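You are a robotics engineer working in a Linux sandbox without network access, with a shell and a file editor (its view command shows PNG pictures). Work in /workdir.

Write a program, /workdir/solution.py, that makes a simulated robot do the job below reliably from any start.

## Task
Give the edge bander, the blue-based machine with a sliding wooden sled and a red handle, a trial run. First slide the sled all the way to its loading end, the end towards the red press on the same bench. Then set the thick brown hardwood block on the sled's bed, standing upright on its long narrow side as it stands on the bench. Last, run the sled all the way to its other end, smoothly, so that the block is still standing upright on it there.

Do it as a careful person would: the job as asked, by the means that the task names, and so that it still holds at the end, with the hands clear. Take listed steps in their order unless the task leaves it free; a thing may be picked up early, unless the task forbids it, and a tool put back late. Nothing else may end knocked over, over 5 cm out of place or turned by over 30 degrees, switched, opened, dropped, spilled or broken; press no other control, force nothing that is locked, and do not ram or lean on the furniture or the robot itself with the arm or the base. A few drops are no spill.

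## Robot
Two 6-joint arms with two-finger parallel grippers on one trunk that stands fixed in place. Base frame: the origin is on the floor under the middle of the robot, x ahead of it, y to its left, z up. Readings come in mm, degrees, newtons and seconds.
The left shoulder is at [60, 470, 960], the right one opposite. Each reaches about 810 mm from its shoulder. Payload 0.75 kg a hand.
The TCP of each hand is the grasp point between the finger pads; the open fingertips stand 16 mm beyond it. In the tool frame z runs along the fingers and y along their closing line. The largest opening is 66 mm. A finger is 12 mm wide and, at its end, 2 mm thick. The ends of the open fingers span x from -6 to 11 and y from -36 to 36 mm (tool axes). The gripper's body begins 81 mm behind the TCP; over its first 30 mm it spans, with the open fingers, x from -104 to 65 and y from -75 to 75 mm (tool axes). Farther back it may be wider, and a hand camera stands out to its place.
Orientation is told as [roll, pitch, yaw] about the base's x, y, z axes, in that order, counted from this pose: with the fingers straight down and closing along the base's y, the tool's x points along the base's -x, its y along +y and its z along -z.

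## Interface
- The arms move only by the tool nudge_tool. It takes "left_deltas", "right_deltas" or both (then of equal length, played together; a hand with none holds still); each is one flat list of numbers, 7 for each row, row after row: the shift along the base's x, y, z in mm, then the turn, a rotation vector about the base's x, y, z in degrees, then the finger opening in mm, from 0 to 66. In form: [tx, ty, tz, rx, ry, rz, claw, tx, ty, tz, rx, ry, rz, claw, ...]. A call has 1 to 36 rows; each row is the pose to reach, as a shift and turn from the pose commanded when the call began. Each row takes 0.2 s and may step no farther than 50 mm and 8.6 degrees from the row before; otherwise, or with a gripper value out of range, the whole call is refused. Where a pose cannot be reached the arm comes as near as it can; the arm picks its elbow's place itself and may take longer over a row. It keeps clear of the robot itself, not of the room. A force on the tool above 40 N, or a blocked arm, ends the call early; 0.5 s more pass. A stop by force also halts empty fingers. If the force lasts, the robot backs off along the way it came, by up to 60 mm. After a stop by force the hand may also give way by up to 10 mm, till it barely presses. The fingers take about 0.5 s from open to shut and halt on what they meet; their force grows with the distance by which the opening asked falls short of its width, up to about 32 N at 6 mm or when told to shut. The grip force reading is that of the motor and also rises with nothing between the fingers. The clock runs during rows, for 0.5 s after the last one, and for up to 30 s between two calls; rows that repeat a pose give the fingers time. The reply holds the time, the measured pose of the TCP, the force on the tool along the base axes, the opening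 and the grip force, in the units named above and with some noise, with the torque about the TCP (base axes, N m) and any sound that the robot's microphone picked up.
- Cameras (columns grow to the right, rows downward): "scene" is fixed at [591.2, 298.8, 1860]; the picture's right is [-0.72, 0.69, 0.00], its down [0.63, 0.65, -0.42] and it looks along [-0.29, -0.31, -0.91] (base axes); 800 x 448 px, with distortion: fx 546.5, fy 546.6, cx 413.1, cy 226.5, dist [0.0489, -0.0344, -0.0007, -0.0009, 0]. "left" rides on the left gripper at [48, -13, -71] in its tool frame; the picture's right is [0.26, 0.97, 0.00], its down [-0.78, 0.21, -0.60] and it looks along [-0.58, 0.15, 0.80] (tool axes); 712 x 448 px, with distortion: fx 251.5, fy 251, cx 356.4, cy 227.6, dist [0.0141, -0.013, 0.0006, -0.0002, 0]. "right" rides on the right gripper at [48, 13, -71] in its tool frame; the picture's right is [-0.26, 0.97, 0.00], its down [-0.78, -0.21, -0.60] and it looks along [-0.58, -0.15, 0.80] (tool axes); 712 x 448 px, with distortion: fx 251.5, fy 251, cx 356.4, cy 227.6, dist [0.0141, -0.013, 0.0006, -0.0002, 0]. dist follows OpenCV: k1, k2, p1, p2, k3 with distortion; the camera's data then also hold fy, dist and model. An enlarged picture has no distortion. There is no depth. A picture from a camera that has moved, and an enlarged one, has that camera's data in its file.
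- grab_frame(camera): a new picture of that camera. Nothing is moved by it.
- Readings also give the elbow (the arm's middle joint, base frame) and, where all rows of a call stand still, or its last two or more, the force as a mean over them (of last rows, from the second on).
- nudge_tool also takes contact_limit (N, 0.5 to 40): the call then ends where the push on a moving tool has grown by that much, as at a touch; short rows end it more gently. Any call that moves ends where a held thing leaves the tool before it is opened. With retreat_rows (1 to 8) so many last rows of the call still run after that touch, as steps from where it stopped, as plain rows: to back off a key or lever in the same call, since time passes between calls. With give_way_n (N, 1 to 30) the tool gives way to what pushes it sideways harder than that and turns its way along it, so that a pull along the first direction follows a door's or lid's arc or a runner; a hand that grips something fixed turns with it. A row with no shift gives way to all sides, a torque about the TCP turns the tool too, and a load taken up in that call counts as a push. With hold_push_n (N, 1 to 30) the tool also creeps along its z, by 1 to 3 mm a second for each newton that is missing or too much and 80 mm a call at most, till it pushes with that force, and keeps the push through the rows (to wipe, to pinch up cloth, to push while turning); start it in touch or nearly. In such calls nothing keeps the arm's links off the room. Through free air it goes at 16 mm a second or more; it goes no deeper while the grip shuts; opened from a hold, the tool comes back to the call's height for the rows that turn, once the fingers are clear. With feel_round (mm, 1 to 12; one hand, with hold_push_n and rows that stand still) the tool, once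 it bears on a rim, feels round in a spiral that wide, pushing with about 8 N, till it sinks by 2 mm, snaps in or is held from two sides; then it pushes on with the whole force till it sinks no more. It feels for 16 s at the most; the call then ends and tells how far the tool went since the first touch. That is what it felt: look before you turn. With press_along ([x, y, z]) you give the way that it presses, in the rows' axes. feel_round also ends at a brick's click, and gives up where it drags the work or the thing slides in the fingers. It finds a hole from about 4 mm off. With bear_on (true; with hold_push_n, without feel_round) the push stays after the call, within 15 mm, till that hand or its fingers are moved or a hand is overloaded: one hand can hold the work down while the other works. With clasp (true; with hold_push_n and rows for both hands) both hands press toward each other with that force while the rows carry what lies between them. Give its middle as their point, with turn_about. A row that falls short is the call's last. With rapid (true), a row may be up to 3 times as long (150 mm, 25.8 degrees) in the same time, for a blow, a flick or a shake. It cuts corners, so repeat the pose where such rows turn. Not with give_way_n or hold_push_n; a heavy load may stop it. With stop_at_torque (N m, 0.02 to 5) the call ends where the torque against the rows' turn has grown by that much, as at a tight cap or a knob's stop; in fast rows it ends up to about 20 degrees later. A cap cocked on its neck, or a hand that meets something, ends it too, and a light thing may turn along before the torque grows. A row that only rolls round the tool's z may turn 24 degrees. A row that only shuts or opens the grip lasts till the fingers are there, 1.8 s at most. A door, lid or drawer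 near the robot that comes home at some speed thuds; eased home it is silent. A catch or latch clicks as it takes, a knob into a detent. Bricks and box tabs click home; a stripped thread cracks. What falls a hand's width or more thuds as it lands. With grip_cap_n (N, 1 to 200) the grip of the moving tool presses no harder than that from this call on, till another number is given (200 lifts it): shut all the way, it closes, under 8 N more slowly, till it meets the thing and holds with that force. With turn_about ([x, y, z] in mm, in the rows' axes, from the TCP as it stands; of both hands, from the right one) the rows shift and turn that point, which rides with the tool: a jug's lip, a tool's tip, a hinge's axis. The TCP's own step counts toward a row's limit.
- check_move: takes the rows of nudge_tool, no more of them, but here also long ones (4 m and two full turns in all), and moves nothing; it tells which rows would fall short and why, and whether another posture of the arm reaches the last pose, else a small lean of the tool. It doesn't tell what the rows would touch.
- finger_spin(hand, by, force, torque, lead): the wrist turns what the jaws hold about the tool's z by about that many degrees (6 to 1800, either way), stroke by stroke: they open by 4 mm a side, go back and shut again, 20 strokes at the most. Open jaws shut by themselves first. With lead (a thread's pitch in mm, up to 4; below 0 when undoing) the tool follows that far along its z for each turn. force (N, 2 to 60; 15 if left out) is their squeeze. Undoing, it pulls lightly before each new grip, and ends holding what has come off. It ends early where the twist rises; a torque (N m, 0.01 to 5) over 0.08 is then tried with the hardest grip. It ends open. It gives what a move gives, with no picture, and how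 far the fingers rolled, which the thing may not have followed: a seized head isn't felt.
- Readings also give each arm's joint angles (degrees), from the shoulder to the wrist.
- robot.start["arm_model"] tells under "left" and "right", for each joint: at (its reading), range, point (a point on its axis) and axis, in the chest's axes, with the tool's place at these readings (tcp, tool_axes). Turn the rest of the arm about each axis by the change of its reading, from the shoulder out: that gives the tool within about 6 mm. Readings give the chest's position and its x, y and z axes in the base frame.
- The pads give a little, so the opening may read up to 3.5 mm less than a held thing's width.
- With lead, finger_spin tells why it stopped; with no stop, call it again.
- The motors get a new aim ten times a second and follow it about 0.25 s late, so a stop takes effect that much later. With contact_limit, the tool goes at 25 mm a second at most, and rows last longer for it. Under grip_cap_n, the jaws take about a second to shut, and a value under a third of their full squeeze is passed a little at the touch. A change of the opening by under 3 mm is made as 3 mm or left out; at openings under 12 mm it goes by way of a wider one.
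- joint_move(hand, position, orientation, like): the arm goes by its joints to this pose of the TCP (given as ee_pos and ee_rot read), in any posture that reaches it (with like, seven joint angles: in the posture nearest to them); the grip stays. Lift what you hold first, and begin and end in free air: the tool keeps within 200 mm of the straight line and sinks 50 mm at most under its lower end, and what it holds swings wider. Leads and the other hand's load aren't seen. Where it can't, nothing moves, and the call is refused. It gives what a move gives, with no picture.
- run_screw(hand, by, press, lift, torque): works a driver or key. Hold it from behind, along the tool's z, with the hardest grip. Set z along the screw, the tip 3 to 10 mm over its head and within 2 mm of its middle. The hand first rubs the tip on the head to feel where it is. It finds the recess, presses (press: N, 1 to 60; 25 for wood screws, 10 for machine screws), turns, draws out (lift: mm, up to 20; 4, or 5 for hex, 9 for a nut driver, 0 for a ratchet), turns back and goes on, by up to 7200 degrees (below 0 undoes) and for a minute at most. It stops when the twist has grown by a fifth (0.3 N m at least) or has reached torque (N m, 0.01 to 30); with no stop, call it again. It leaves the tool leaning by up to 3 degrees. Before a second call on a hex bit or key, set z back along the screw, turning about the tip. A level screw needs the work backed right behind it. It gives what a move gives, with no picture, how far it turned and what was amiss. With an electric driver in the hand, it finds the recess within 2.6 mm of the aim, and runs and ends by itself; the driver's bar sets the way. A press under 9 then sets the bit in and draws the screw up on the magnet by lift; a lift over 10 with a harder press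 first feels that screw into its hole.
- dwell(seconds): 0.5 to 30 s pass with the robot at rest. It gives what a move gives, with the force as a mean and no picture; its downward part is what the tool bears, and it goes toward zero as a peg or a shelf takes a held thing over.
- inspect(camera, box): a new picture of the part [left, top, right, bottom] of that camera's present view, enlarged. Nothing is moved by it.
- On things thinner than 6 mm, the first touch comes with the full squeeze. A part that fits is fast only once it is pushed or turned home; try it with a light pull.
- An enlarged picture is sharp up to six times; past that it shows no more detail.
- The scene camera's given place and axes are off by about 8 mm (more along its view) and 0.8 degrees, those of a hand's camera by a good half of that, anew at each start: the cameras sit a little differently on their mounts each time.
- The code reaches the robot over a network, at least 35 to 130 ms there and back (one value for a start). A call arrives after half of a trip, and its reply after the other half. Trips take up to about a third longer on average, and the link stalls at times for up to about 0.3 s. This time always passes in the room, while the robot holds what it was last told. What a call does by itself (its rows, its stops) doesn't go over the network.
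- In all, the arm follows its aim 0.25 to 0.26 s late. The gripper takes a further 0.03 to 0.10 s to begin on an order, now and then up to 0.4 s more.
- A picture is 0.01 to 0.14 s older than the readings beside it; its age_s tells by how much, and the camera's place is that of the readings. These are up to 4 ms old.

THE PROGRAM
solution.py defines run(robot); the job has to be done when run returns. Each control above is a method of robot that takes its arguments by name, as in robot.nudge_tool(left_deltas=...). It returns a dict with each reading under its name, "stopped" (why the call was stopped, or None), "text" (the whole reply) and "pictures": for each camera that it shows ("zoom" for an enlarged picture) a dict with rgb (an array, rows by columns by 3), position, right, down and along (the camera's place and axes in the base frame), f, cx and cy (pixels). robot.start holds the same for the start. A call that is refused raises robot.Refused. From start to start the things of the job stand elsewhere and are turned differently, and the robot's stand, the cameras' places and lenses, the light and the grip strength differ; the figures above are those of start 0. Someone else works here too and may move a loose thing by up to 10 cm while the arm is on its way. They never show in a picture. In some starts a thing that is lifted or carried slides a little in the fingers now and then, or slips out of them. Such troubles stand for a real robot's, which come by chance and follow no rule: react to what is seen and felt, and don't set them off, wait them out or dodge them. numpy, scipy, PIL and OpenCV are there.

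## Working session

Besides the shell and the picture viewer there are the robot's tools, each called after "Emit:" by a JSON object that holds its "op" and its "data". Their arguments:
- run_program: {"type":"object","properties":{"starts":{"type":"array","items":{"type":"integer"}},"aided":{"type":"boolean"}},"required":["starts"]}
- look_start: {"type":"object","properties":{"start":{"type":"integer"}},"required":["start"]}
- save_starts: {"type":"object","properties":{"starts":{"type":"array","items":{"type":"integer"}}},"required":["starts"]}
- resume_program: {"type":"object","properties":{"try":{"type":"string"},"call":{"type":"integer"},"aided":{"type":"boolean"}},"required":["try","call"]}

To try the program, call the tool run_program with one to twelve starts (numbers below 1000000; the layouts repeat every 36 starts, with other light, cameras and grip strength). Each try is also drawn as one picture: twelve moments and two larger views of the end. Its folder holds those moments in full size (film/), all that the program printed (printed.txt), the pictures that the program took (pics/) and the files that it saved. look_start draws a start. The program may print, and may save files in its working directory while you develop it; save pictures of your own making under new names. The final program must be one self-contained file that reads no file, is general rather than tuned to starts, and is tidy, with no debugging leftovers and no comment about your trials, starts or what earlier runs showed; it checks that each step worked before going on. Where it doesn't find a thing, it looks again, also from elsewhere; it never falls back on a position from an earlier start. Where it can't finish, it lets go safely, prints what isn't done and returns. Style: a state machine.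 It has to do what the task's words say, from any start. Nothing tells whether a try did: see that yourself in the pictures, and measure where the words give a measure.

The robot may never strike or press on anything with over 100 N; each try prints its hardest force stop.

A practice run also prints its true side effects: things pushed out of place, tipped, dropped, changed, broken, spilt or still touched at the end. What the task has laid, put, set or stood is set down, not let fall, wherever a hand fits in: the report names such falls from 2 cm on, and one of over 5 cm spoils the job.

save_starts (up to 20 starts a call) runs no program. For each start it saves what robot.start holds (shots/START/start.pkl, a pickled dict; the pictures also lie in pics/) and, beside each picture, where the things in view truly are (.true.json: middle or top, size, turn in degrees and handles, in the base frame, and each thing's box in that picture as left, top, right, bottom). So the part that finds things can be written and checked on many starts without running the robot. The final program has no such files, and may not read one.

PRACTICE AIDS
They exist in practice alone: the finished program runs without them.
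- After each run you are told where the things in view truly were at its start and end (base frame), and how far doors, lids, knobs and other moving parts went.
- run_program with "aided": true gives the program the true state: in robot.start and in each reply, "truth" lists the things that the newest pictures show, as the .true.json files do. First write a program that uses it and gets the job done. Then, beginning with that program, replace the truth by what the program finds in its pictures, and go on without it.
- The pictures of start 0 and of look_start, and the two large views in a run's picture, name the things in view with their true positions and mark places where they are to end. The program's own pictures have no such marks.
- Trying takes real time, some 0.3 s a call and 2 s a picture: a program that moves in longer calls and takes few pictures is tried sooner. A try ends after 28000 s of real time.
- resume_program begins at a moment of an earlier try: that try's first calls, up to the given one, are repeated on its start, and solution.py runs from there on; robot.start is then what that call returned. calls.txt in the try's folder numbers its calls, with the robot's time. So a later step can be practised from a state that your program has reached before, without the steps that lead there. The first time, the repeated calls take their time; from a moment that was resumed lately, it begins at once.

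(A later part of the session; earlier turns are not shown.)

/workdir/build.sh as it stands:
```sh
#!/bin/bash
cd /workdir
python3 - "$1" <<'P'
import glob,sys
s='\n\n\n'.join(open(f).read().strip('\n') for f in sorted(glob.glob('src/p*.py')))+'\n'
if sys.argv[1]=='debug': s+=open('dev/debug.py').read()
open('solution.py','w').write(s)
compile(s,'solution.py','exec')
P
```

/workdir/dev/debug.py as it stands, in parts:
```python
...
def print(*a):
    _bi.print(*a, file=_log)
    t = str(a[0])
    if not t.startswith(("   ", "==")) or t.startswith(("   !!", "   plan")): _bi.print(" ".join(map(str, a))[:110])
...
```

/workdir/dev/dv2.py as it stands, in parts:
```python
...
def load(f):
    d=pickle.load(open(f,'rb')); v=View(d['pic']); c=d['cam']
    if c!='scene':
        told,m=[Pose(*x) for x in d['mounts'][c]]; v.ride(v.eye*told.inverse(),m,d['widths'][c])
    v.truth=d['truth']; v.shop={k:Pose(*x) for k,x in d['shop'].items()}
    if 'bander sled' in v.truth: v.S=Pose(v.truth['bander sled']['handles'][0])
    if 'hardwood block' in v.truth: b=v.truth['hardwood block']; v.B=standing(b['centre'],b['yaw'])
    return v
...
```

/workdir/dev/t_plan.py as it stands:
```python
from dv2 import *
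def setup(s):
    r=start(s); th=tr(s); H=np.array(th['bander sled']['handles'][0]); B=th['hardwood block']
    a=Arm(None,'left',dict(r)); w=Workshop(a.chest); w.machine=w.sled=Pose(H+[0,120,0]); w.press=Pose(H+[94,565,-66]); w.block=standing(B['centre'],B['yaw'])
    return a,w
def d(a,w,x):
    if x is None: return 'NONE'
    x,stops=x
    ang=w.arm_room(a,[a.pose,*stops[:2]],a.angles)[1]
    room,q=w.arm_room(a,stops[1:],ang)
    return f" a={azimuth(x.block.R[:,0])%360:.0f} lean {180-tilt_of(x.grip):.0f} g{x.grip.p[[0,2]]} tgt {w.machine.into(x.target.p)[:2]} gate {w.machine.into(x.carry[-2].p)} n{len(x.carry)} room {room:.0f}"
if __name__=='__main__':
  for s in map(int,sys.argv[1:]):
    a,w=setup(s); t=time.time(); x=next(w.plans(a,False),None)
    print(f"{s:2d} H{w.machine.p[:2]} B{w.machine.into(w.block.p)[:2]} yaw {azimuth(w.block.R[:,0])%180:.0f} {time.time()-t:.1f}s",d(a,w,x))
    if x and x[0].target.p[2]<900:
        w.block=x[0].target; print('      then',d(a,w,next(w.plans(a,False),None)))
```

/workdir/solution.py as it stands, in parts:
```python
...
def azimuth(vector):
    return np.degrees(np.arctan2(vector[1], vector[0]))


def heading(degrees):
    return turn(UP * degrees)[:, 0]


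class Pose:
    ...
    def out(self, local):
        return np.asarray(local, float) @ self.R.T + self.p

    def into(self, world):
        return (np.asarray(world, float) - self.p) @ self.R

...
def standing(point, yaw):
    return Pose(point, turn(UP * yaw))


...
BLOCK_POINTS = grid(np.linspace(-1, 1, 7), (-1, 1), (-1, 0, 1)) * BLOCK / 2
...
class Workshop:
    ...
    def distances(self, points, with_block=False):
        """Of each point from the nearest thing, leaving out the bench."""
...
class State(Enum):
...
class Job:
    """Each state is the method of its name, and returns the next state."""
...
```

```bash
cd /workdir && for s in 244 239 232; do sed -n '/== GRIP_HANDLE/,/== WATCH_BED/p' runs/014_start$s/log.txt | sed -n '1,/WATCH/p' | cut -c1-170; done
```

```text
== GRIP_HANDLE t=11.7
   t=15.7 R n=10 p=[ 372.5 -104.6  971.8] lag=[-2.6 -0.4  3.6] r=[0.3 1.6 0.5] F=[2.3 5.1 5.8] w=41.9 g=0.1 q=[ 56  17  86 -18  66 -28]
   pic 04right TRUE block [423.0, 299.0, 892.0] yaw 151.0 tilt 0 sled [392.0, -80.0, 916.0] s=120.0
   fit sled [see_sled] q=0.91 sh=0.78 p=[393.  -85.4 914.7] yaw=-0.2 tilt=0.0 d=[ 0.3 -0.3 -0.2] eye=[ 0.8 -1.3 -3.4]
   t=18.8 R n=9 p=[ 392.7 -104.5  921.1] lag=[-2.9  0.5  5.9] r=[0.5 1.1 0.4] F=[2.3 3.3 6.8] w=41.9 g=0.1 q=[ 54  22  88 -20  58 -27]
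   t=20.4 R n=4 p=[ 392.7 -104.6  920.2] lag=[-2.9  0.4  5. ] r=[0.1 1.2 1.4] F=[-4.4 -4.6  3.8] w=13.6 g=24.9 q=[ 54  22  88 -19  58 -28]
== SLIDE_SLED t=20.4
   t=24.2 R n=16 p=[394.1   4.3 919. ] lag=[-1.8 -5.1  3.8] r=[-0.9  1.3  1.7] F=[-15.6 -28.5   0.2] w=12.4 g=24.9 q=[ 61  43  54 -19  75 -27]
   t=25.5 R n=4 p=[394.1   6.6 919.3] lag=[-1.8 -5.8  4.1] r=[-0.9  1.3  1.6] F=[-16.  -28.5   0.2] w=12.4 g=24.5 q=[ 61  43  52 -19  76 -27]
   t=26.9 R n=4 p=[394.2   9.7 919.1] lag=[-1.7 -5.7  3.9] r=[-0.9  1.4  1.6] F=[-15.1 -29.5   0.3] w=12.4 g=25.0 q=[ 61  44  51 -19  76 -27]
   t=28.2 R n=4 p=[394.2  12.7 919.2] lag=[-1.7 -5.7  4. ] r=[-0.9  1.3  1.6] F=[-15.  -28.    0.4] w=12.4 g=25.5 q=[ 61  45  50 -19  77 -27]
   t=29.6 R n=4 p=[394.2  16.  919.2] lag=[-1.7 -5.4  4. ] r=[-0.8  1.3  1.6] F=[-15.8 -29.2  -0.5] w=12.4 g=24.9 q=[ 62  46  48 -19  78 -27]
   !! t=31 stopped in row 4 (right hand): the force on the tool passed its limit at 40 N (the readings are from after the stop); the commanded pose is now the measured on
   t=30.9 R n=4 p=[394.3  16.3 919. ] lag=[-1.6 -8.1  3.8] r=[-1.6  1.6  1.9] F=[6.9 9.9 5.4] w=12.1 g=25.3 q=[ 62  47  46 -19  79 -28] FAILED
== RELEASE_HANDLE t=30.9
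   t=32.5 R n=4 p=[394.7  17.1 919. ] lag=[0.4 0.8 0. ] r=[ 0.4 -0.1 -0.3] F=[ 6.8 12.7  3.1] w=42.2 g=0.1 q=[ 62  47  46 -19  79 -27]
   t=35.2 R n=11 p=[ 356.2   19.5 1033.9] lag=[1.3 0.5 6.9] r=[ 1.  -0.3 -0.8] F=[-12.9 -29.5 -11.8] w=42.2 g=0.1 q=[ 65  46  25 -19 100 -30]
   pic 05right TRUE block [423.0, 299.0, 892.0] yaw 151.0 tilt 0 sled [392.0, 40.0, 916.0] s=0.0
   fit sled [see_sled] q=0.90 sh=0.81 p=[394.   34.8 915.7] yaw=-0.2 tilt=0.0 d=[ 0.7 -0.8  1. ] eye=[ 1.1 -1.3 -4.2]
== WATCH_BED t=35.2
== GRIP_HANDLE t=16.1
   t=19.2 R n=5 p=[ 400.5 -153.6 1028.1] lag=[-3.2 -1.7  0.6] r=[-0.2  0.1  0.1] F=[-8.8 -8.6 -2.9] w=42.0 g=0.1 q=[ 49  12  83 -16  72 -38]
   t=21.8 R n=10 p=[ 425.3 -148.9  975.4] lag=[-2.   1.1  5. ] r=[ 0.4 -0.3  0.4] F=[2.  2.6 8.1] w=42.0 g=0.1 q=[ 47  16  87 -16  63 -38]
   pic 05right TRUE block [526.0, 327.0, 892.0] yaw 170.0 tilt 0 sled [442.0, -130.0, 916.0] s=120.0
   fit sled [see_sled] q=0.92 sh=0.76 p=[ 443.3 -131.   915.4] yaw=0.3 tilt=0.0 d=[ 0.4  0.7 -0. ] eye=[ 2.4  1.7 -1.6]
   t=24.8 R n=9 p=[ 442.9 -150.2  919.8] lag=[-2.5  1.9  5.4] r=[ 0.8 -0.5  0.4] F=[2.1 2.9 7.9] w=42.0 g=0.0 q=[ 45  22  89 -17  55 -37]
   t=26.4 R n=4 p=[ 444.2 -151.2  918.9] lag=[-1.2  0.9  4.5] r=[ 0.  -0.7  1.9] F=[2.8 2.4 7. ] w=12.1 g=33.4 q=[ 45  22  89 -17  55 -38]
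== SLIDE_SLED t=26.4
   t=30.2 R n=16 p=[444.5 -41.3 918.7] lag=[-0.3 -3.7  4.3] r=[-0.5 -0.6  2.1] F=[-16.8 -24.8   1.5] w=11.4 g=33.1 q=[ 54  39  60 -18  70 -34]
   t=31.6 R n=4 p=[444.6 -37.7 918.6] lag=[-0.2 -3.1  4.2] r=[-0.6 -0.6  2. ] F=[-17.1 -25.3   1. ] w=11.4 g=33.5 q=[ 54  40  58 -18  70 -34]
   t=33.0 R n=4 p=[444.6 -35.1 918.6] lag=[-0.2 -3.5  4.2] r=[-0.6 -0.6  2. ] F=[-16.6 -25.4   0.9] w=11.4 g=33.2 q=[ 54  41  57 -18  71 -34]
   t=34.4 R n=4 p=[444.7 -32.4 918.5] lag=[-0.  -3.8  4.1] r=[-0.5 -0.6  2. ] F=[-17.  -26.3   0.8] w=11.4 g=33.1 q=[ 54  41  56 -18  71 -34]
   t=35.8 R n=4 p=[444.6 -30.4 918.7] lag=[-0.1 -4.8  4.3] r=[-0.7 -0.5  1.9] F=[-19.1 -28.1   0.9] w=11.4 g=32.8 q=[ 54  42  55 -18  72 -34]
   !! t=37 stopped in row 4 (right hand): the force on the tool passed its limit at 40 N (the readings are from after the stop); the commanded pose is now the measured on
   t=37.1 R n=4 p=[444.5 -30.4 918.6] lag=[-0.2 -7.8  4.2] r=[-1.4 -0.2  2.2] F=[ -7.5 -11.1  -1.8] w=11.2 g=33.1 q=[ 54  42  54 -18  73 -34] FAILED
== RELEASE_HANDLE t=37.1
   t=38.7 R n=4 p=[444.9 -30.3 918.7] lag=[0.4 0.1 0.1] r=[ 0.3 -0.2 -0.5] F=[1.  2.2 0.8] w=42.2 g=0.0 q=[ 54  42  54 -18  73 -34]
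   t=41.5 R n=11 p=[ 408.6  -25.4 1008.2] lag=[  3.3   3.  -18.5] r=[-1.3  0.9 -0.7] F=[ 2.   1.5 -8.9] w=42.2 g=0.2 q=[ 58  40  42 -18  90 -35]
   pic 06right TRUE block [526.0, 327.0, 892.0] yaw 170.0 tilt 0 sled [442.0, -10.0, 916.0] s=0.0
   fit sled [see_sled] q=0.91 sh=0.75 p=[442.6 -10.6 915. ] yaw=0.3 tilt=0.0 d=[-0.  -0.4 -0.4] eye=[ 2.2  2.2 -0.7]
== WATCH_BED t=41.5
== GRIP_HANDLE t=10.7
   t=13.3 R n=5 p=[ 351.  -104.7 1029.3] lag=[-1.9 -4.4  2.6] r=[-0.1  1.7  0.1] F=[ -8.2 -14.5  -7. ] w=42.2 g=0.1 q=[ 58  14  79 -16  77 -30]
   t=15.9 R n=10 p=[372.1 -96.6 974.2] lag=[-3.2 -0.7  6.4] r=[-0.   1.4  0.5] F=[0.7 1.8 6.7] w=42.2 g=0.1 q=[ 57  18  84 -18  67 -28]
   pic 04right TRUE block [353.0, 387.0, 892.0] yaw -104.0 tilt 0 sled [392.0, -80.0, 916.0] s=120.0
   fit sled [see_sled] q=0.92 sh=0.79 p=[392.8 -80.4 914.1] yaw=0.1 tilt=0.0 d=[ 0.6 -0.2 -0.5] eye=[ 2.4  1.5 -3.3]
   t=18.8 R n=9 p=[ 393.1 -101.4  918.1] lag=[-3.  -1.7  6.4] r=[0.3 1.6 0.5] F=[0.3 1.  6.4] w=42.2 g=0.0 q=[ 54  23  88 -19  59 -28]
   t=20.4 R n=4 p=[ 393.8 -101.4  917.8] lag=[-2.3 -1.7  6.1] r=[-0.3  1.4  1.7] F=[-0.6  0.7  7.3] w=12.6 g=32.6 q=[ 54  23  88 -19  59 -29]
== SLIDE_SLED t=20.4
   t=24.2 R n=16 p=[393.5  10.  917.2] lag=[-2.5 -4.5  5.5] r=[-0.8  1.2  2.1] F=[-12.8 -25.1   0.8] w=11.8 g=32.9 q=[ 61  44  52 -18  75 -27]
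   t=25.6 R n=4 p=[393.8  12.4 917. ] lag=[-2.2 -5.1  5.3] r=[-0.8  1.2  2.1] F=[-13.2 -25.3   0.3] w=11.8 g=33.5 q=[ 61  44  51 -18  76 -27]
   t=26.9 R n=4 p=[393.3  16.1 917.2] lag=[-2.7 -4.4  5.5] r=[-0.8  1.2  2.1] F=[-14.3 -25.5   0.7] w=11.8 g=32.9 q=[ 62  45  50 -18  76 -27]
   t=28.3 R n=4 p=[393.5  18.3 916.9] lag=[-2.5 -5.2  5.2] r=[-0.8  1.2  2.1] F=[-14.  -26.5   1.3] w=11.8 g=32.7 q=[ 62  46  48 -18  77 -28]
   t=29.7 R n=4 p=[393.7  18.6 916.8] lag=[-2.3 -7.9  5.1] r=[-1.3  1.6  1.7] F=[-17.8 -33.3   1.7] w=11.8 g=33.3 q=[ 62  47  47 -18  78 -28]
== RELEASE_HANDLE t=29.7
   t=31.3 R n=4 p=[394.4  22.2 912.3] lag=[-1.6 -4.3  0.6] r=[-0.3  1.6  0.3] F=[-11.1 -23.2  -2.3] w=42.2 g=0.0 q=[ 62  48  46 -18  78 -26]
   t=34.0 R n=11 p=[ 354.    25.4 1000.7] lag=[ -0.   -1.3 -18.1] r=[-1.9  2.5  0.2] F=[-2.  -8.2 -8.2] w=42.2 g=0.0 q=[ 65  47  30 -18  96 -28]
   pic 05right TRUE block [353.0, 387.0, 892.0] yaw -104.0 tilt 0 sled [392.0, 40.0, 916.0] s=0.0
   fit sled [see_sled] q=0.91 sh=0.80 p=[391.6  39.4 913.2] yaw=0.1 tilt=0.0 d=[-1.1 -0.2 -1. ] eye=[ 2.2  1.6 -2.8]
== WATCH_BED t=34.0
```

View /workdir/runs/014_start243/film.png

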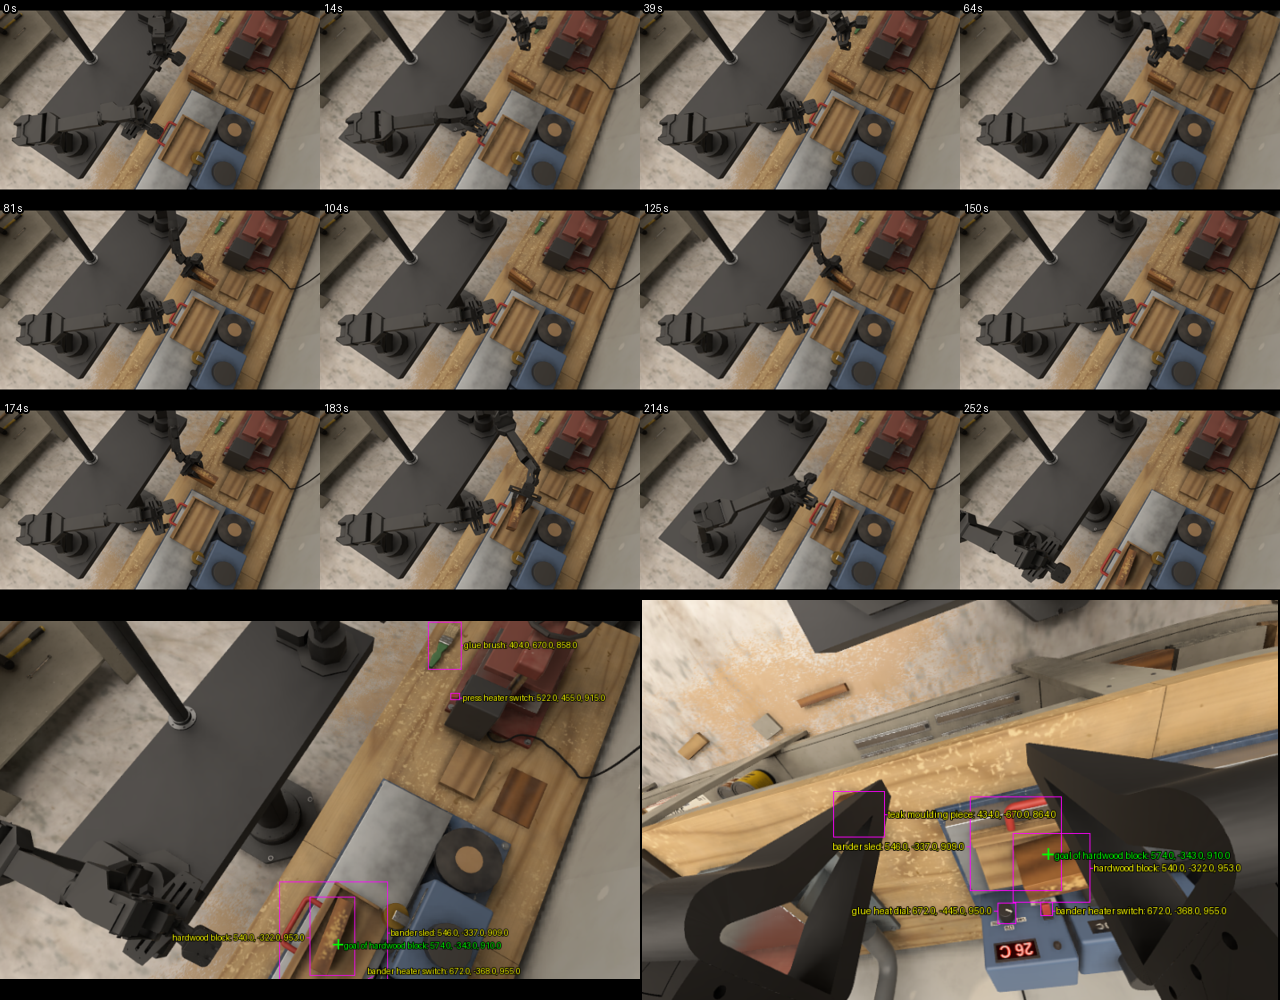

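```bash
cd /workdir && python3 - <<'E'
import json
d=json.load(open('shots/0/pics/000_scene.true.json'))
print([k for k in d])
for t in d['things']:
    if 'sled' in t['name'] or 'block' in t['name']: print(t)
for k in d:
    if k!='things': print(k,str(d[k])[:400])
E
cat dev/t_mc.py
```

```text
['time_s', 'things']
{'name': 'bander sled', 'centre': [496.0, -77.0, 909.0], 'handles': [[392.0, -80.0, 916.0]], 'moves': 'slides', 'axis': [0.0, -1.0, 0.0], 'now': 120.0, 'shut_open': [0.0, 280.0], 'box': [219, 214, 378, 375]}
{'name': 'hardwood block', 'centre': [315.0, 347.0, 892.0], 'size': [160.0, 40.0, 85.0], 'yaw': 91.0, 'tilt': 0, 'foot_top_z': [850.0, 935.0], 'box': [500, 340, 596, 433]}
{'name': 'bander sled bed', 'top': [524.0, -83.0, 910.0], 'size': [244.0, 138.0], 'yaw': -90.0}
time_s 0.0
from t_plan import *
rng=np.random.default_rng(int(sys.argv[1])); n=0
while n<int(sys.argv[2]):
    s=rng.integers(36); a,w=setup(s)
    w.block=standing(w.block.p+heading(rng.uniform(0,360))*rng.uniform(30,100),azimuth(w.block.R[:,0])+rng.uniform(-30,30))
    P=w.block.out(BLOCK_POINTS)
    if w.distances(P).min()<10 or w.machine.into(P)[:,0].min()<-110: continue
    n+=1; t=time.time(); x=next(w.plans(a,False),None)
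    print(f"{s:2d} H{w.machine.p[:2]} B{w.machine.into(w.block.p)[:2]} yaw {azimuth(w.block.R[:,0])%180:.0f} gap {w.distances(P).min():.0f} {time.time()-t:.1f}s",d(a,w,x),flush=True)
```

```bash
cd /workdir/dev && export OMP_NUM_THREADS=1 && (timeout 500 python3 t_mc.py 1 70 > /tmp/a.txt & timeout 500 python3 t_mc.py 2 70 > /tmp/b.txt; wait; cat /tmp/a.txt /tmp/b.txt | wc -l; grep -h NONE /tmp/a.txt /tmp/b.txt; cat /tmp/a.txt /tmp/b.txt | awk '{print $NF}' | sort -n | uniq -c | head -20; grep -hc "tgt \[-15" /tmp/a.txt /tmp/b.txt)
```

```text
140
26 H[442. -60.] B[129.9 337.6] yaw 96 gap 26 0.0s NONE
25 H[ 392. -110.] B[ 85.2 421.8] yaw 130 gap 10 2.0s NONE
19 H[442. -60.] B[ 80.  424.3] yaw 121 gap 10 2.0s NONE
25 H[ 392. -110.] B[ 55.9 441.9] yaw 125 gap 15 3.0s NONE
24 H[392. -10.] B[204.3 282.1] yaw 66 gap 11 0.0s NONE
11 H[442. -10.] B[106.7 278.1] yaw 54 gap 12 0.0s NONE
      6 NONE
      1 8
      1 13
      1 14
      1 18
      4 21
      3 22
     30 24
      4 25
     11 26
     49 27
     23 28
      1 30
      1 32
      1 40
      2 41
      1 42
6
4
```

```bash
cd /workdir && python3 - <<'E'
import glob,re,numpy as np
n=0
for d in sorted(glob.glob('runs/0*/log.txt')):
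    P=[]
    for l in open(d):
        if l.startswith('== GRIP_BLOCK'): break
        m=re.search(r'TRUE block \[(.*?)\]',l)
        if m: P.append([float(x) for x in m[1].split(',')])
    if len(P)>2:
        n+=1; e=np.abs(np.array(P)-P[0]).max()
        if e>3: print(d,P[0],P[-1])
print(n)
E
cat > dev/stale.py <<'E'

# ---- test only: the first found block pose is made stale, as if the block had been moved since
_fb = Job.find_block
def _fb2(s):
    r = _fb(s)
    if r is State.APPROACH_BLOCK and not getattr(s, "staled", 0):
        s.staled = 1; rng = np.random.default_rng(int(s.shop.block.p[1] * 10))
        for _ in range(100):
            b = standing(s.shop.block.p + heading(rng.uniform(0, 360)) * rng.uniform(60, 100), azimuth(s.shop.block.R[:, 0]) + rng.uniform(-40, 40))
            P = b.out(BLOCK_POINTS)
            if s.shop.distances(P).min() > 25 and s.shop.machine.into(P)[:, 0].min() > -100: break
        print("   !! stale by", b.p - s.shop.block.p); s.shop.block = b
    return r
Job.find_block = _fb2
E
./build.sh debug && cat dev/stale.py >> solution.py
```

```text
54
```

Emit:
{"op": "run_program", "data": {"starts": [246,247,249,250,251,217], "aided": true}}

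```text
start 246: the program ran to its end; ended at 169 s after 88 calls; force stops 0; side effects: none; picture: runs/015_start246/film.png
truly, at the start (base frame, mm): bander sled middle [446.0, -177.0, 909.0], slid to 120.0 (shut 0.0, open 280.0); hardwood block middle [440.0, 216.0, 892.0], turned 138.0 degrees; bander sled bed top [474.0, -183.0, 910.0], turned -90.0 degrees; glue roller middle [550.0, -212.0, 936.0], turned to -0.0 degrees (shut 0.0, open 360.0); glue roller arm middle [572.0, -212.0, 967.0], slid to -0.0 (shut 0.0, open 30.0); bander heater switch middle [572.0, -368.0, 955.0], turned to -24.0 degrees (shut -24.0, open 24.0); glue heat dial middle [572.0, -445.0, 950.0], turned to -0.0 degrees (shut 0.0, open 120.0); plywood core middle [589.0, 280.0, 859.0], turned -90.0 degrees; press heater switch middle [422.0, 455.0, 915.0], turned to -24.0 degrees (shut -24.0, open 24.0)
truly, at the end (base frame, mm): bander sled middle [446.0, -337.0, 909.0], slid to 280.0 (shut 0.0, open 280.0); hardwood block middle [445.0, -334.0, 953.0], turned 89.0 degrees; bander sled bed top [474.0, -343.0, 910.0], turned -90.0 degrees; press heater switch middle [422.0, 455.0, 915.0], turned to -24.0 degrees (shut -24.0, open 24.0); glue heat dial middle [572.0, -445.0, 950.0], turned to -0.0 degrees (shut 0.0, open 120.0); bander heater switch middle [572.0, -368.0, 955.0], turned to -24.0 degrees (shut -24.0, open 24.0); teak moulding piece middle [334.0, -670.0, 864.0], turned -90.0 degrees; glue brush middle [304.0, 670.0, 858.0], turned -90.0 degrees; glue roller middle [550.0, -212.0, 936.0], turned to -0.0 degrees (shut 0.0, open 360.0); glue roller arm middle [572.0, -212.0, 967.0], slid to -0.0 (shut 0.0, open 30.0); plywood core middle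 [589.0, 280.0, 859.0], turned -90.0 degrees
truly, parts that move: bander sled slides from 0 (shut) to 280 (open) mm: 120 at the start, -0 to 280 on the way, 280 at the end; glue roller turns from 0 (shut) to 360 (open) degrees: -0 at the start, -0 to -0 on the way, -0 at the end; glue roller arm slides from 0 (shut) to 30 (open) mm: -0 at the start, -0 to -0 on the way, -0 at the end; bander heater switch turns from -24 (shut) to 24 (open) degrees: -24 at the start, -24 to -24 on the way, -24 at the end; glue heat dial turns from 0 (shut) to 120 (open) degrees: -0 at the start, -0 to -0 on the way, -0 at the end; press heater switch turns from -24 (shut) to 24 (open) degrees: -24 at the start, -24 to -24 on the way, -24 at the end; press wheel turns from 0 (shut) to 1080 (open) degrees: 0 at the start, 0 to 0 on the way, 0 at the end; press platen slides from 0 (shut) to 60 (open) mm: 0 at the start, 0 to 0 on the way, 0 at the end
   !! stale by [-48.6  68.3   0. ]
   plan a=144 lean 50 tgt [106.   10.   36.5] gate [106.   10.   96.5] g[15.  16.5]
   plan a=143 lean 50 tgt [106.   10.   36.5] gate [106.   10.   96.5] g[15.  16.5]
   plan a=144 lean 50 tgt [106.   10.   36.5] gate [106.   10.   96.5] g[15.  16.5]
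Done.

start 247: the program ran to its end; ended at 213 s after 104 calls; force stops 1, the hardest at 40 N; side effects: none; picture: runs/015_start247/film.png
truly, at the start (base frame, mm): bander sled middle [496.0, -77.0, 909.0], slid to 120.0 (shut 0.0, open 280.0); hardwood block middle [446.0, 298.0, 892.0], turned -14.0 degrees; bander sled bed top [524.0, -83.0, 910.0], turned -90.0 degrees; glue roller middle [600.0, -112.0, 936.0], turned to -0.0 degrees (shut 0.0, open 360.0); glue roller arm middle [622.0, -112.0, 967.0], slid to -0.0 (shut 0.0, open 30.0); bander heater switch middle [622.0, -268.0, 955.0], turned to -24.0 degrees (shut -24.0, open 24.0); glue heat dial middle [622.0, -345.0, 950.0], turned to -0.0 degrees (shut 0.0, open 120.0)
truly, at the end (base frame, mm): bander sled middle [496.0, -237.0, 909.0], slid to 280.0 (shut 0.0, open 280.0); hardwood block middle [495.0, -228.0, 953.0], turned -92.0 degrees; bander sled bed top [524.0, -243.0, 910.0], turned -90.0 degrees; press heater switch middle [472.0, 555.0, 915.0], turned to -24.0 degrees (shut -24.0, open 24.0); teak moulding piece middle [384.0, -570.0, 864.0], turned -90.0 degrees; glue heat dial middle [622.0, -345.0, 950.0], turned to -0.0 degrees (shut 0.0, open 120.0); bander heater switch middle [622.0, -268.0, 955.0], turned to -24.0 degrees (shut -24.0, open 24.0)
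truly, parts that move: bander sled slides from 0 (shut) to 280 (open) mm: 120 at the start, -0 to 280 on the way, 280 at the end; glue roller turns from 0 (shut) to 360 (open) degrees: -0 at the start, -0 to -0 on the way, -0 at the end; glue roller arm slides from 0 (shut) to 30 (open) mm: -0 at the start, -0 to -0 on the way, -0 at the end; bander heater switch turns from -24 (shut) to 24 (open) degrees: -24 at the start, -24 to -24 on the way, -24 at the end; glue heat dial turns from 0 (shut) to 120 (open) degrees: -0 at the start, -0 to -0 on the way, -0 at the end; press heater switch turns from -24 (shut) to 24 (open) degrees: -24 at the start, -24 to -24 on the way, -24 at the end; press wheel turns from 0 (shut) to 1080 (open) degrees: 0 at the start, 0 to 0 on the way, 0 at the end; press platen slides from 0 (shut) to 60 (open) mm: 0 at the start, 0 to 0 on the way, 0 at the end
   !! t=32 stopped in row 4 (right hand): the force on the tool passed its limit at 40 N (the readings are fro
   !! stale by [70.3 15.2  0. ]
   plan a=179 lean 40 tgt [106.   10.   36.5] gate [106.   10.   96.5] g[15.  16.5]
   plan a=168 lean 40 tgt [106.   10.   36.5] gate [106.   10.   96.5] g[15.  16.5]
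   !! t=88 stopped in row 9 (left hand): the held thing left the tool; the commanded pose is now the measured 
   plan a=160 lean 40 tgt [106.   10.   36.5] gate [106.   10.   96.5] g[15.  16.5]
Done.

start 249: the program ran to its end; ended at 167 s after 81 calls; force stops 0; side effects: none; picture: runs/015_start249/film.png
truly, at the start (base frame, mm): bander sled middle [496.0, -177.0, 909.0], slid to 120.0 (shut 0.0, open 280.0); hardwood block middle [355.0, 222.0, 892.0], turned 155.0 degrees; bander sled bed top [524.0, -183.0, 910.0], turned -90.0 degrees; glue roller middle [600.0, -212.0, 936.0], turned to -0.0 degrees (shut 0.0, open 360.0); glue roller arm middle [622.0, -212.0, 967.0], slid to -0.0 (shut 0.0, open 30.0); bander heater switch middle [622.0, -368.0, 955.0], turned to -24.0 degrees (shut -24.0, open 24.0); glue heat dial middle [622.0, -445.0, 950.0], turned to -0.0 degrees (shut 0.0, open 120.0)
truly, at the end (base frame, mm): bander sled middle [496.0, -337.0, 909.0], slid to 280.0 (shut 0.0, open 280.0); hardwood block middle [493.0, -330.0, 953.0], turned 97.0 degrees; bander sled bed top [524.0, -343.0, 910.0], turned -90.0 degrees; teak moulding piece middle [384.0, -670.0, 864.0], turned -90.0 degrees; glue heat dial middle [622.0, -445.0, 950.0], turned to -0.0 degrees (shut 0.0, open 120.0); bander heater switch middle [622.0, -368.0, 955.0], turned to -24.0 degrees (shut -24.0, open 24.0); press platen middle [604.0, 670.0, 970.0], slid to 0.0 (shut 0.0, open 60.0); glue roller middle [600.0, -212.0, 936.0], turned to -0.0 degrees (shut 0.0, open 360.0); glue roller arm middle [622.0, -212.0, 967.0], slid to -0.0 (shut 0.0, open 30.0)
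truly, parts that move: bander sled slides from 0 (shut) to 280 (open) mm: 120 at the start, -0 to 280 on the way, 280 at the end; glue roller turns from 0 (shut) to 360 (open) degrees: -0 at the start, -0 to -0 on the way, -0 at the end; glue roller arm slides from 0 (shut) to 30 (open) mm: -0 at the start, -0 to -0 on the way, -0 at the end; bander heater switch turns from -24 (shut) to 24 (open) degrees: -24 at the start, -24 to -24 on the way, -24 at the end; glue heat dial turns from 0 (shut) to 120 (open) degrees: -0 at the start, -0 to -0 on the way, -0 at the end; press heater switch turns from -24 (shut) to 24 (open) degrees: -24 at the start, -24 to -24 on the way, -24 at the end; press wheel turns from 0 (shut) to 1080 (open) degrees: 0 at the start, 0 to 0 on the way, 0 at the end; press platen slides from 0 (shut) to 60 (open) mm: 0 at the start, 0 to 0 on the way, 0 at the end
   !! stale by [30.  69.6  0. ]
   plan a=141 lean 55 tgt [106.   18.   36.5] gate [106.   18.   96.5] g[15.  16.5]
   plan a=153 lean 55 tgt [106.   18.   36.5] gate [106.   18.   96.5] g[15.  16.5]
   !! t=155 None | ["right hand out of reach, approached as far as the arm can: row 1 (row 1: the arm can't ta
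Done.

start 250: the program ran to its end; ended at 171 s after 81 calls; force stops 0; side effects: none; picture: runs/015_start250/film.png
truly, at the start (base frame, mm): bander sled middle [496.0, -176.0, 909.0], slid to 120.0 (shut 0.0, open 280.0); hardwood block middle [405.0, 206.0, 892.0], turned -148.0 degrees; bander sled bed top [524.0, -183.0, 910.0], turned -90.0 degrees; glue roller middle [600.0, -212.0, 936.0], turned to -0.0 degrees (shut 0.0, open 360.0); glue roller arm middle [622.0, -212.0, 967.0], slid to -0.0 (shut 0.0, open 30.0); bander heater switch middle [622.0, -368.0, 955.0], turned to -24.0 degrees (shut -24.0, open 24.0); glue heat dial middle [622.0, -445.0, 950.0], turned to -0.0 degrees (shut 0.0, open 120.0)
truly, at the end (base frame, mm): bander sled middle [496.0, -336.0, 909.0], slid to 280.0 (shut 0.0, open 280.0); hardwood block middle [490.0, -322.0, 953.0], turned 100.0 degrees; bander sled bed top [524.0, -343.0, 910.0], turned -90.0 degrees; press heater switch middle [472.0, 455.0, 915.0], turned to -24.0 degrees (shut -24.0, open 24.0); teak moulding piece middle [384.0, -670.0, 864.0], turned -90.0 degrees; glue brush middle [354.0, 670.0, 858.0], turned -90.0 degrees; glue heat dial middle [622.0, -445.0, 950.0], turned to -0.0 degrees (shut 0.0, open 120.0); bander heater switch middle [622.0, -368.0, 955.0], turned to -24.0 degrees (shut -24.0, open 24.0); press platen middle [604.0, 670.0, 970.0], slid to 0.0 (shut 0.0, open 60.0); glue roller middle [600.0, -212.0, 936.0], turned to -0.0 degrees (shut 0.0, open 360.0); glue roller arm middle [622.0, -212.0, 967.0], slid to -0.0 (shut 0.0, open 30.0)
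truly, parts that move: bander sled slides from 0 (shut) to 280 (open) mm: 120 at the start, -0 to 280 on the way, 280 at the end; glue roller turns from 0 (shut) to 360 (open) degrees: -0 at the start, -0 to -0 on the way, -0 at the end; glue roller arm slides from 0 (shut) to 30 (open) mm: -0 at the start, -0 to -0 on the way, -0 at the end; bander heater switch turns from -24 (shut) to 24 (open) degrees: -24 at the start, -24 to -24 on the way, -24 at the end; glue heat dial turns from 0 (shut) to 120 (open) degrees: -0 at the start, -0 to -0 on the way, -0 at the end; press heater switch turns from -24 (shut) to 24 (open) degrees: -24 at the start, -24 to -24 on the way, -24 at the end; press platen slides from 0 (shut) to 60 (open) mm: 0 at the start, 0 to 0 on the way, 0 at the end; press wheel turns from 0 (shut) to 1080 (open) degrees: 0 at the start, 0 to 0 on the way, 0 at the end
   !! stale by [66.   0.5  0. ]
   plan a=180 lean 55 tgt [106.   18.   36.5] gate [106.   18.   96.5] g[15.  16.5]
   plan a=214 lean 55 tgt [106.   18.   36.5] gate [106.   18.   96.5] g[15.  16.5]
Done.

start 251: the program ran to its end; ended at 187 s after 90 calls; force stops 0; side effects: none; picture: runs/015_start251/film.png
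truly, at the start (base frame, mm): bander sled middle [496.0, -127.0, 909.0], slid to 120.0 (shut 0.0, open 280.0); hardwood block middle [365.0, 327.0, 892.0], turned 63.0 degrees; bander sled bed top [524.0, -133.0, 910.0], turned -90.0 degrees; glue roller middle [600.0, -162.0, 936.0], turned to -0.0 degrees (shut 0.0, open 360.0); glue roller arm middle [622.0, -162.0, 967.0], slid to -0.0 (shut 0.0, open 30.0); bander heater switch middle [622.0, -318.0, 955.0], turned to -24.0 degrees (shut -24.0, open 24.0); glue heat dial middle [622.0, -395.0, 950.0], turned to -0.0 degrees (shut 0.0, open 120.0); plywood core middle [492.0, 330.0, 859.0], turned -90.0 degrees
truly, at the end (base frame, mm): bander sled middle [496.0, -287.0, 909.0], slid to 280.0 (shut 0.0, open 280.0); hardwood block middle [495.0, -284.0, 953.0], turned -92.0 degrees; bander sled bed top [524.0, -293.0, 910.0], turned -90.0 degrees; press heater switch middle [472.0, 505.0, 915.0], turned to -24.0 degrees (shut -24.0, open 24.0); teak moulding piece middle [384.0, -620.0, 864.0], turned -90.0 degrees; plywood core middle [492.0, 330.0, 859.0], turned -90.0 degrees; glue heat dial middle [622.0, -395.0, 950.0], turned to -0.0 degrees (shut 0.0, open 120.0); bander heater switch middle [622.0, -318.0, 955.0], turned to -24.0 degrees (shut -24.0, open 24.0); glue brush middle [354.0, 720.0, 858.0], turned -90.0 degrees
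truly, parts that move: bander sled slides from 0 (shut) to 280 (open) mm: 120 at the start, -0 to 280 on the way, 280 at the end; glue roller turns from 0 (shut) to 360 (open) degrees: -0 at the start, -0 to -0 on the way, -0 at the end; glue roller arm slides from 0 (shut) to 30 (open) mm: -0 at the start, -0 to -0 on the way, -0 at the end; bander heater switch turns from -24 (shut) to 24 (open) degrees: -24 at the start, -24 to -24 on the way, -24 at the end; glue heat dial turns from 0 (shut) to 120 (open) degrees: -0 at the start, -0 to -0 on the way, -0 at the end; press heater switch turns from -24 (shut) to 24 (open) degrees: -24 at the start, -24 to -24 on the way, -24 at the end; press wheel turns from 0 (shut) to 1080 (open) degrees: 0 at the start, 0 to 0 on the way, 0 at the end; press platen slides from 0 (shut) to 60 (open) mm: 0 at the start, 0 to 0 on the way, 0 at the end
   !! stale by [98.5  9.   0. ]
   plan a=222 lean 55 tgt [106.   10.   36.5] gate [106.   10.   96.5] g[15.  16.5]
   plan a=244 lean 55 tgt [106.   10.   36.5] gate [106.   10.   96.5] g[15.  16.5]
   plan a=245 lean 55 tgt [106.   10.   36.5] gate [106.   10.   96.5] g[15.  16.5]
Done.

start 217: the program ran to its end; ended at 184 s after 86 calls; force stops 0; side effects: none; picture: runs/015_start217/film.png
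truly, at the start (base frame, mm): bander sled middle [496.0, -127.0, 909.0], slid to 120.0 (shut 0.0, open 280.0); hardwood block middle [320.0, 386.0, 892.0], turned 96.0 degrees; bander sled bed top [524.0, -133.0, 910.0], turned -90.0 degrees; teak moulding piece middle [384.0, -620.0, 864.0], turned -90.0 degrees; plywood core middle [472.0, 330.0, 859.0], turned -90.0 degrees; glue roller middle [600.0, -162.0, 936.0], turned to -0.0 degrees (shut 0.0, open 360.0); glue roller arm middle [622.0, -162.0, 967.0], slid to -0.0 (shut 0.0, open 30.0)
truly, at the end (base frame, mm): bander sled middle [496.0, -287.0, 909.0], slid to 280.0 (shut 0.0, open 280.0); hardwood block middle [492.0, -270.0, 953.0], turned 87.0 degrees; press heater switch middle [472.0, 505.0, 915.0], turned to -24.0 degrees (shut -24.0, open 24.0); teak moulding piece middle [384.0, -620.0, 864.0], turned -90.0 degrees; plywood core middle [472.0, 330.0, 859.0], turned -90.0 degrees; glue heat dial middle [622.0, -395.0, 950.0], turned to -0.0 degrees (shut 0.0, open 120.0); bander heater switch middle [622.0, -318.0, 955.0], turned to -24.0 degrees (shut -24.0, open 24.0); glue brush middle [354.0, 720.0, 858.0], turned -90.0 degrees
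truly, parts that move: bander sled slides from 0 (shut) to 280 (open) mm: 120 at the start, -0 to 280 on the way, 280 at the end; glue roller turns from 0 (shut) to 360 (open) degrees: -0 at the start, -0 to -0 on the way, -0 at the end; glue roller arm slides from 0 (shut) to 30 (open) mm: -0 at the start, -0 to -0 on the way, -0 at the end; glue heat dial turns from 0 (shut) to 120 (open) degrees: -0 at the start, -0 to -0 on the way, -0 at the end; bander heater switch turns from -24 (shut) to 24 (open) degrees: -24 at the start, -24 to -24 on the way, -24 at the end; press heater switch turns from -24 (shut) to 24 (open) degrees: -24 at the start, -24 to -24 on the way, -24 at the end; press platen slides from 0 (shut) to 60 (open) mm: 0 at the start, 0 to 0 on the way, 0 at the end
   !! stale by [ 40.3 -69.5   0. ]
   plan a=120 lean 55 tgt [102.   20.   36.5] gate [ 60.  190.   96.5] g[15.  16.5]
   plan a=93 lean 55 tgt [102.   20.   36.5] gate [ 20.  290.   96.5] g[15.  16.5]
Done.
```

```bash
cd /workdir && ./build.sh && python3 -m pyflakes solution.py 2>&1 | head; awk 'length>120' solution.py | wc -l; awk 'length>120 {print length": "$0}' solution.py | cut -c1-170; python3 - <<'E'
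import ast,re
s=open('solution.py').read(); t=ast.parse(s)
names=set()
for n in ast.walk(t):
    if isinstance(n,(ast.FunctionDef,ast.ClassDef)): names.add(n.name)
    if isinstance(n,ast.Name) and isinstance(n.ctx,ast.Store): names.add(n.id)
    if isinstance(n,ast.Attribute) and isinstance(n.ctx,ast.Store): names.add(n.attr)
    if isinstance(n,ast.alias): names.add(n.asname or n.name)
print([n for n in names if len(re.findall(r'\b'+n+r'\b',s,re.I))<2])
E
```

```text
python3.13: No module named pyflakes
8
121:         self.tints = np.stack([over_green / 0.45, over_blue / 0.35, brown, -over_blue / 0.35, -log[..., 1] / 0.8, slate])
124:                 change = np.linalg.solve(slopes.T @ (slopes * weight[:, None]) + one, slopes.T @ (weight * offsets) - state)
129:     inside = box_distance(local[:, :2], FOOT_BOXES[0, :, :2]) > 0 if near is None else np.linalg.norm(cells - near, axis=1) < 150
125:             angles = np.clip(angles + change * min(1, 20 / np.abs(change).max()), self.range[:, 0] + 3, self.range[:, 1] - 3)
122:             for grip, strain, hand in zip(grips, strains, np.minimum(picking, hand_room([block, *carry, target], grips))):
126:         if not self.hover_at_handle() or not arm.glide([arm.with_lag(self.handle_grasp(55))], 60) or self.see_sled(5) is None:
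128:         for look, doubts in ((self.right.look, dict(eye_turn=3.5, eye_shift=3)), (self.scene, dict(eye_shift=3, eye_turn=0.3))):
125:             arm.glide([Pose(arm.aim.p + shift + UP * max(0, 35 - self.gap_under(block)), turn(-UP * swing) @ arm.aim.R)], 40)
['__mul__']
```

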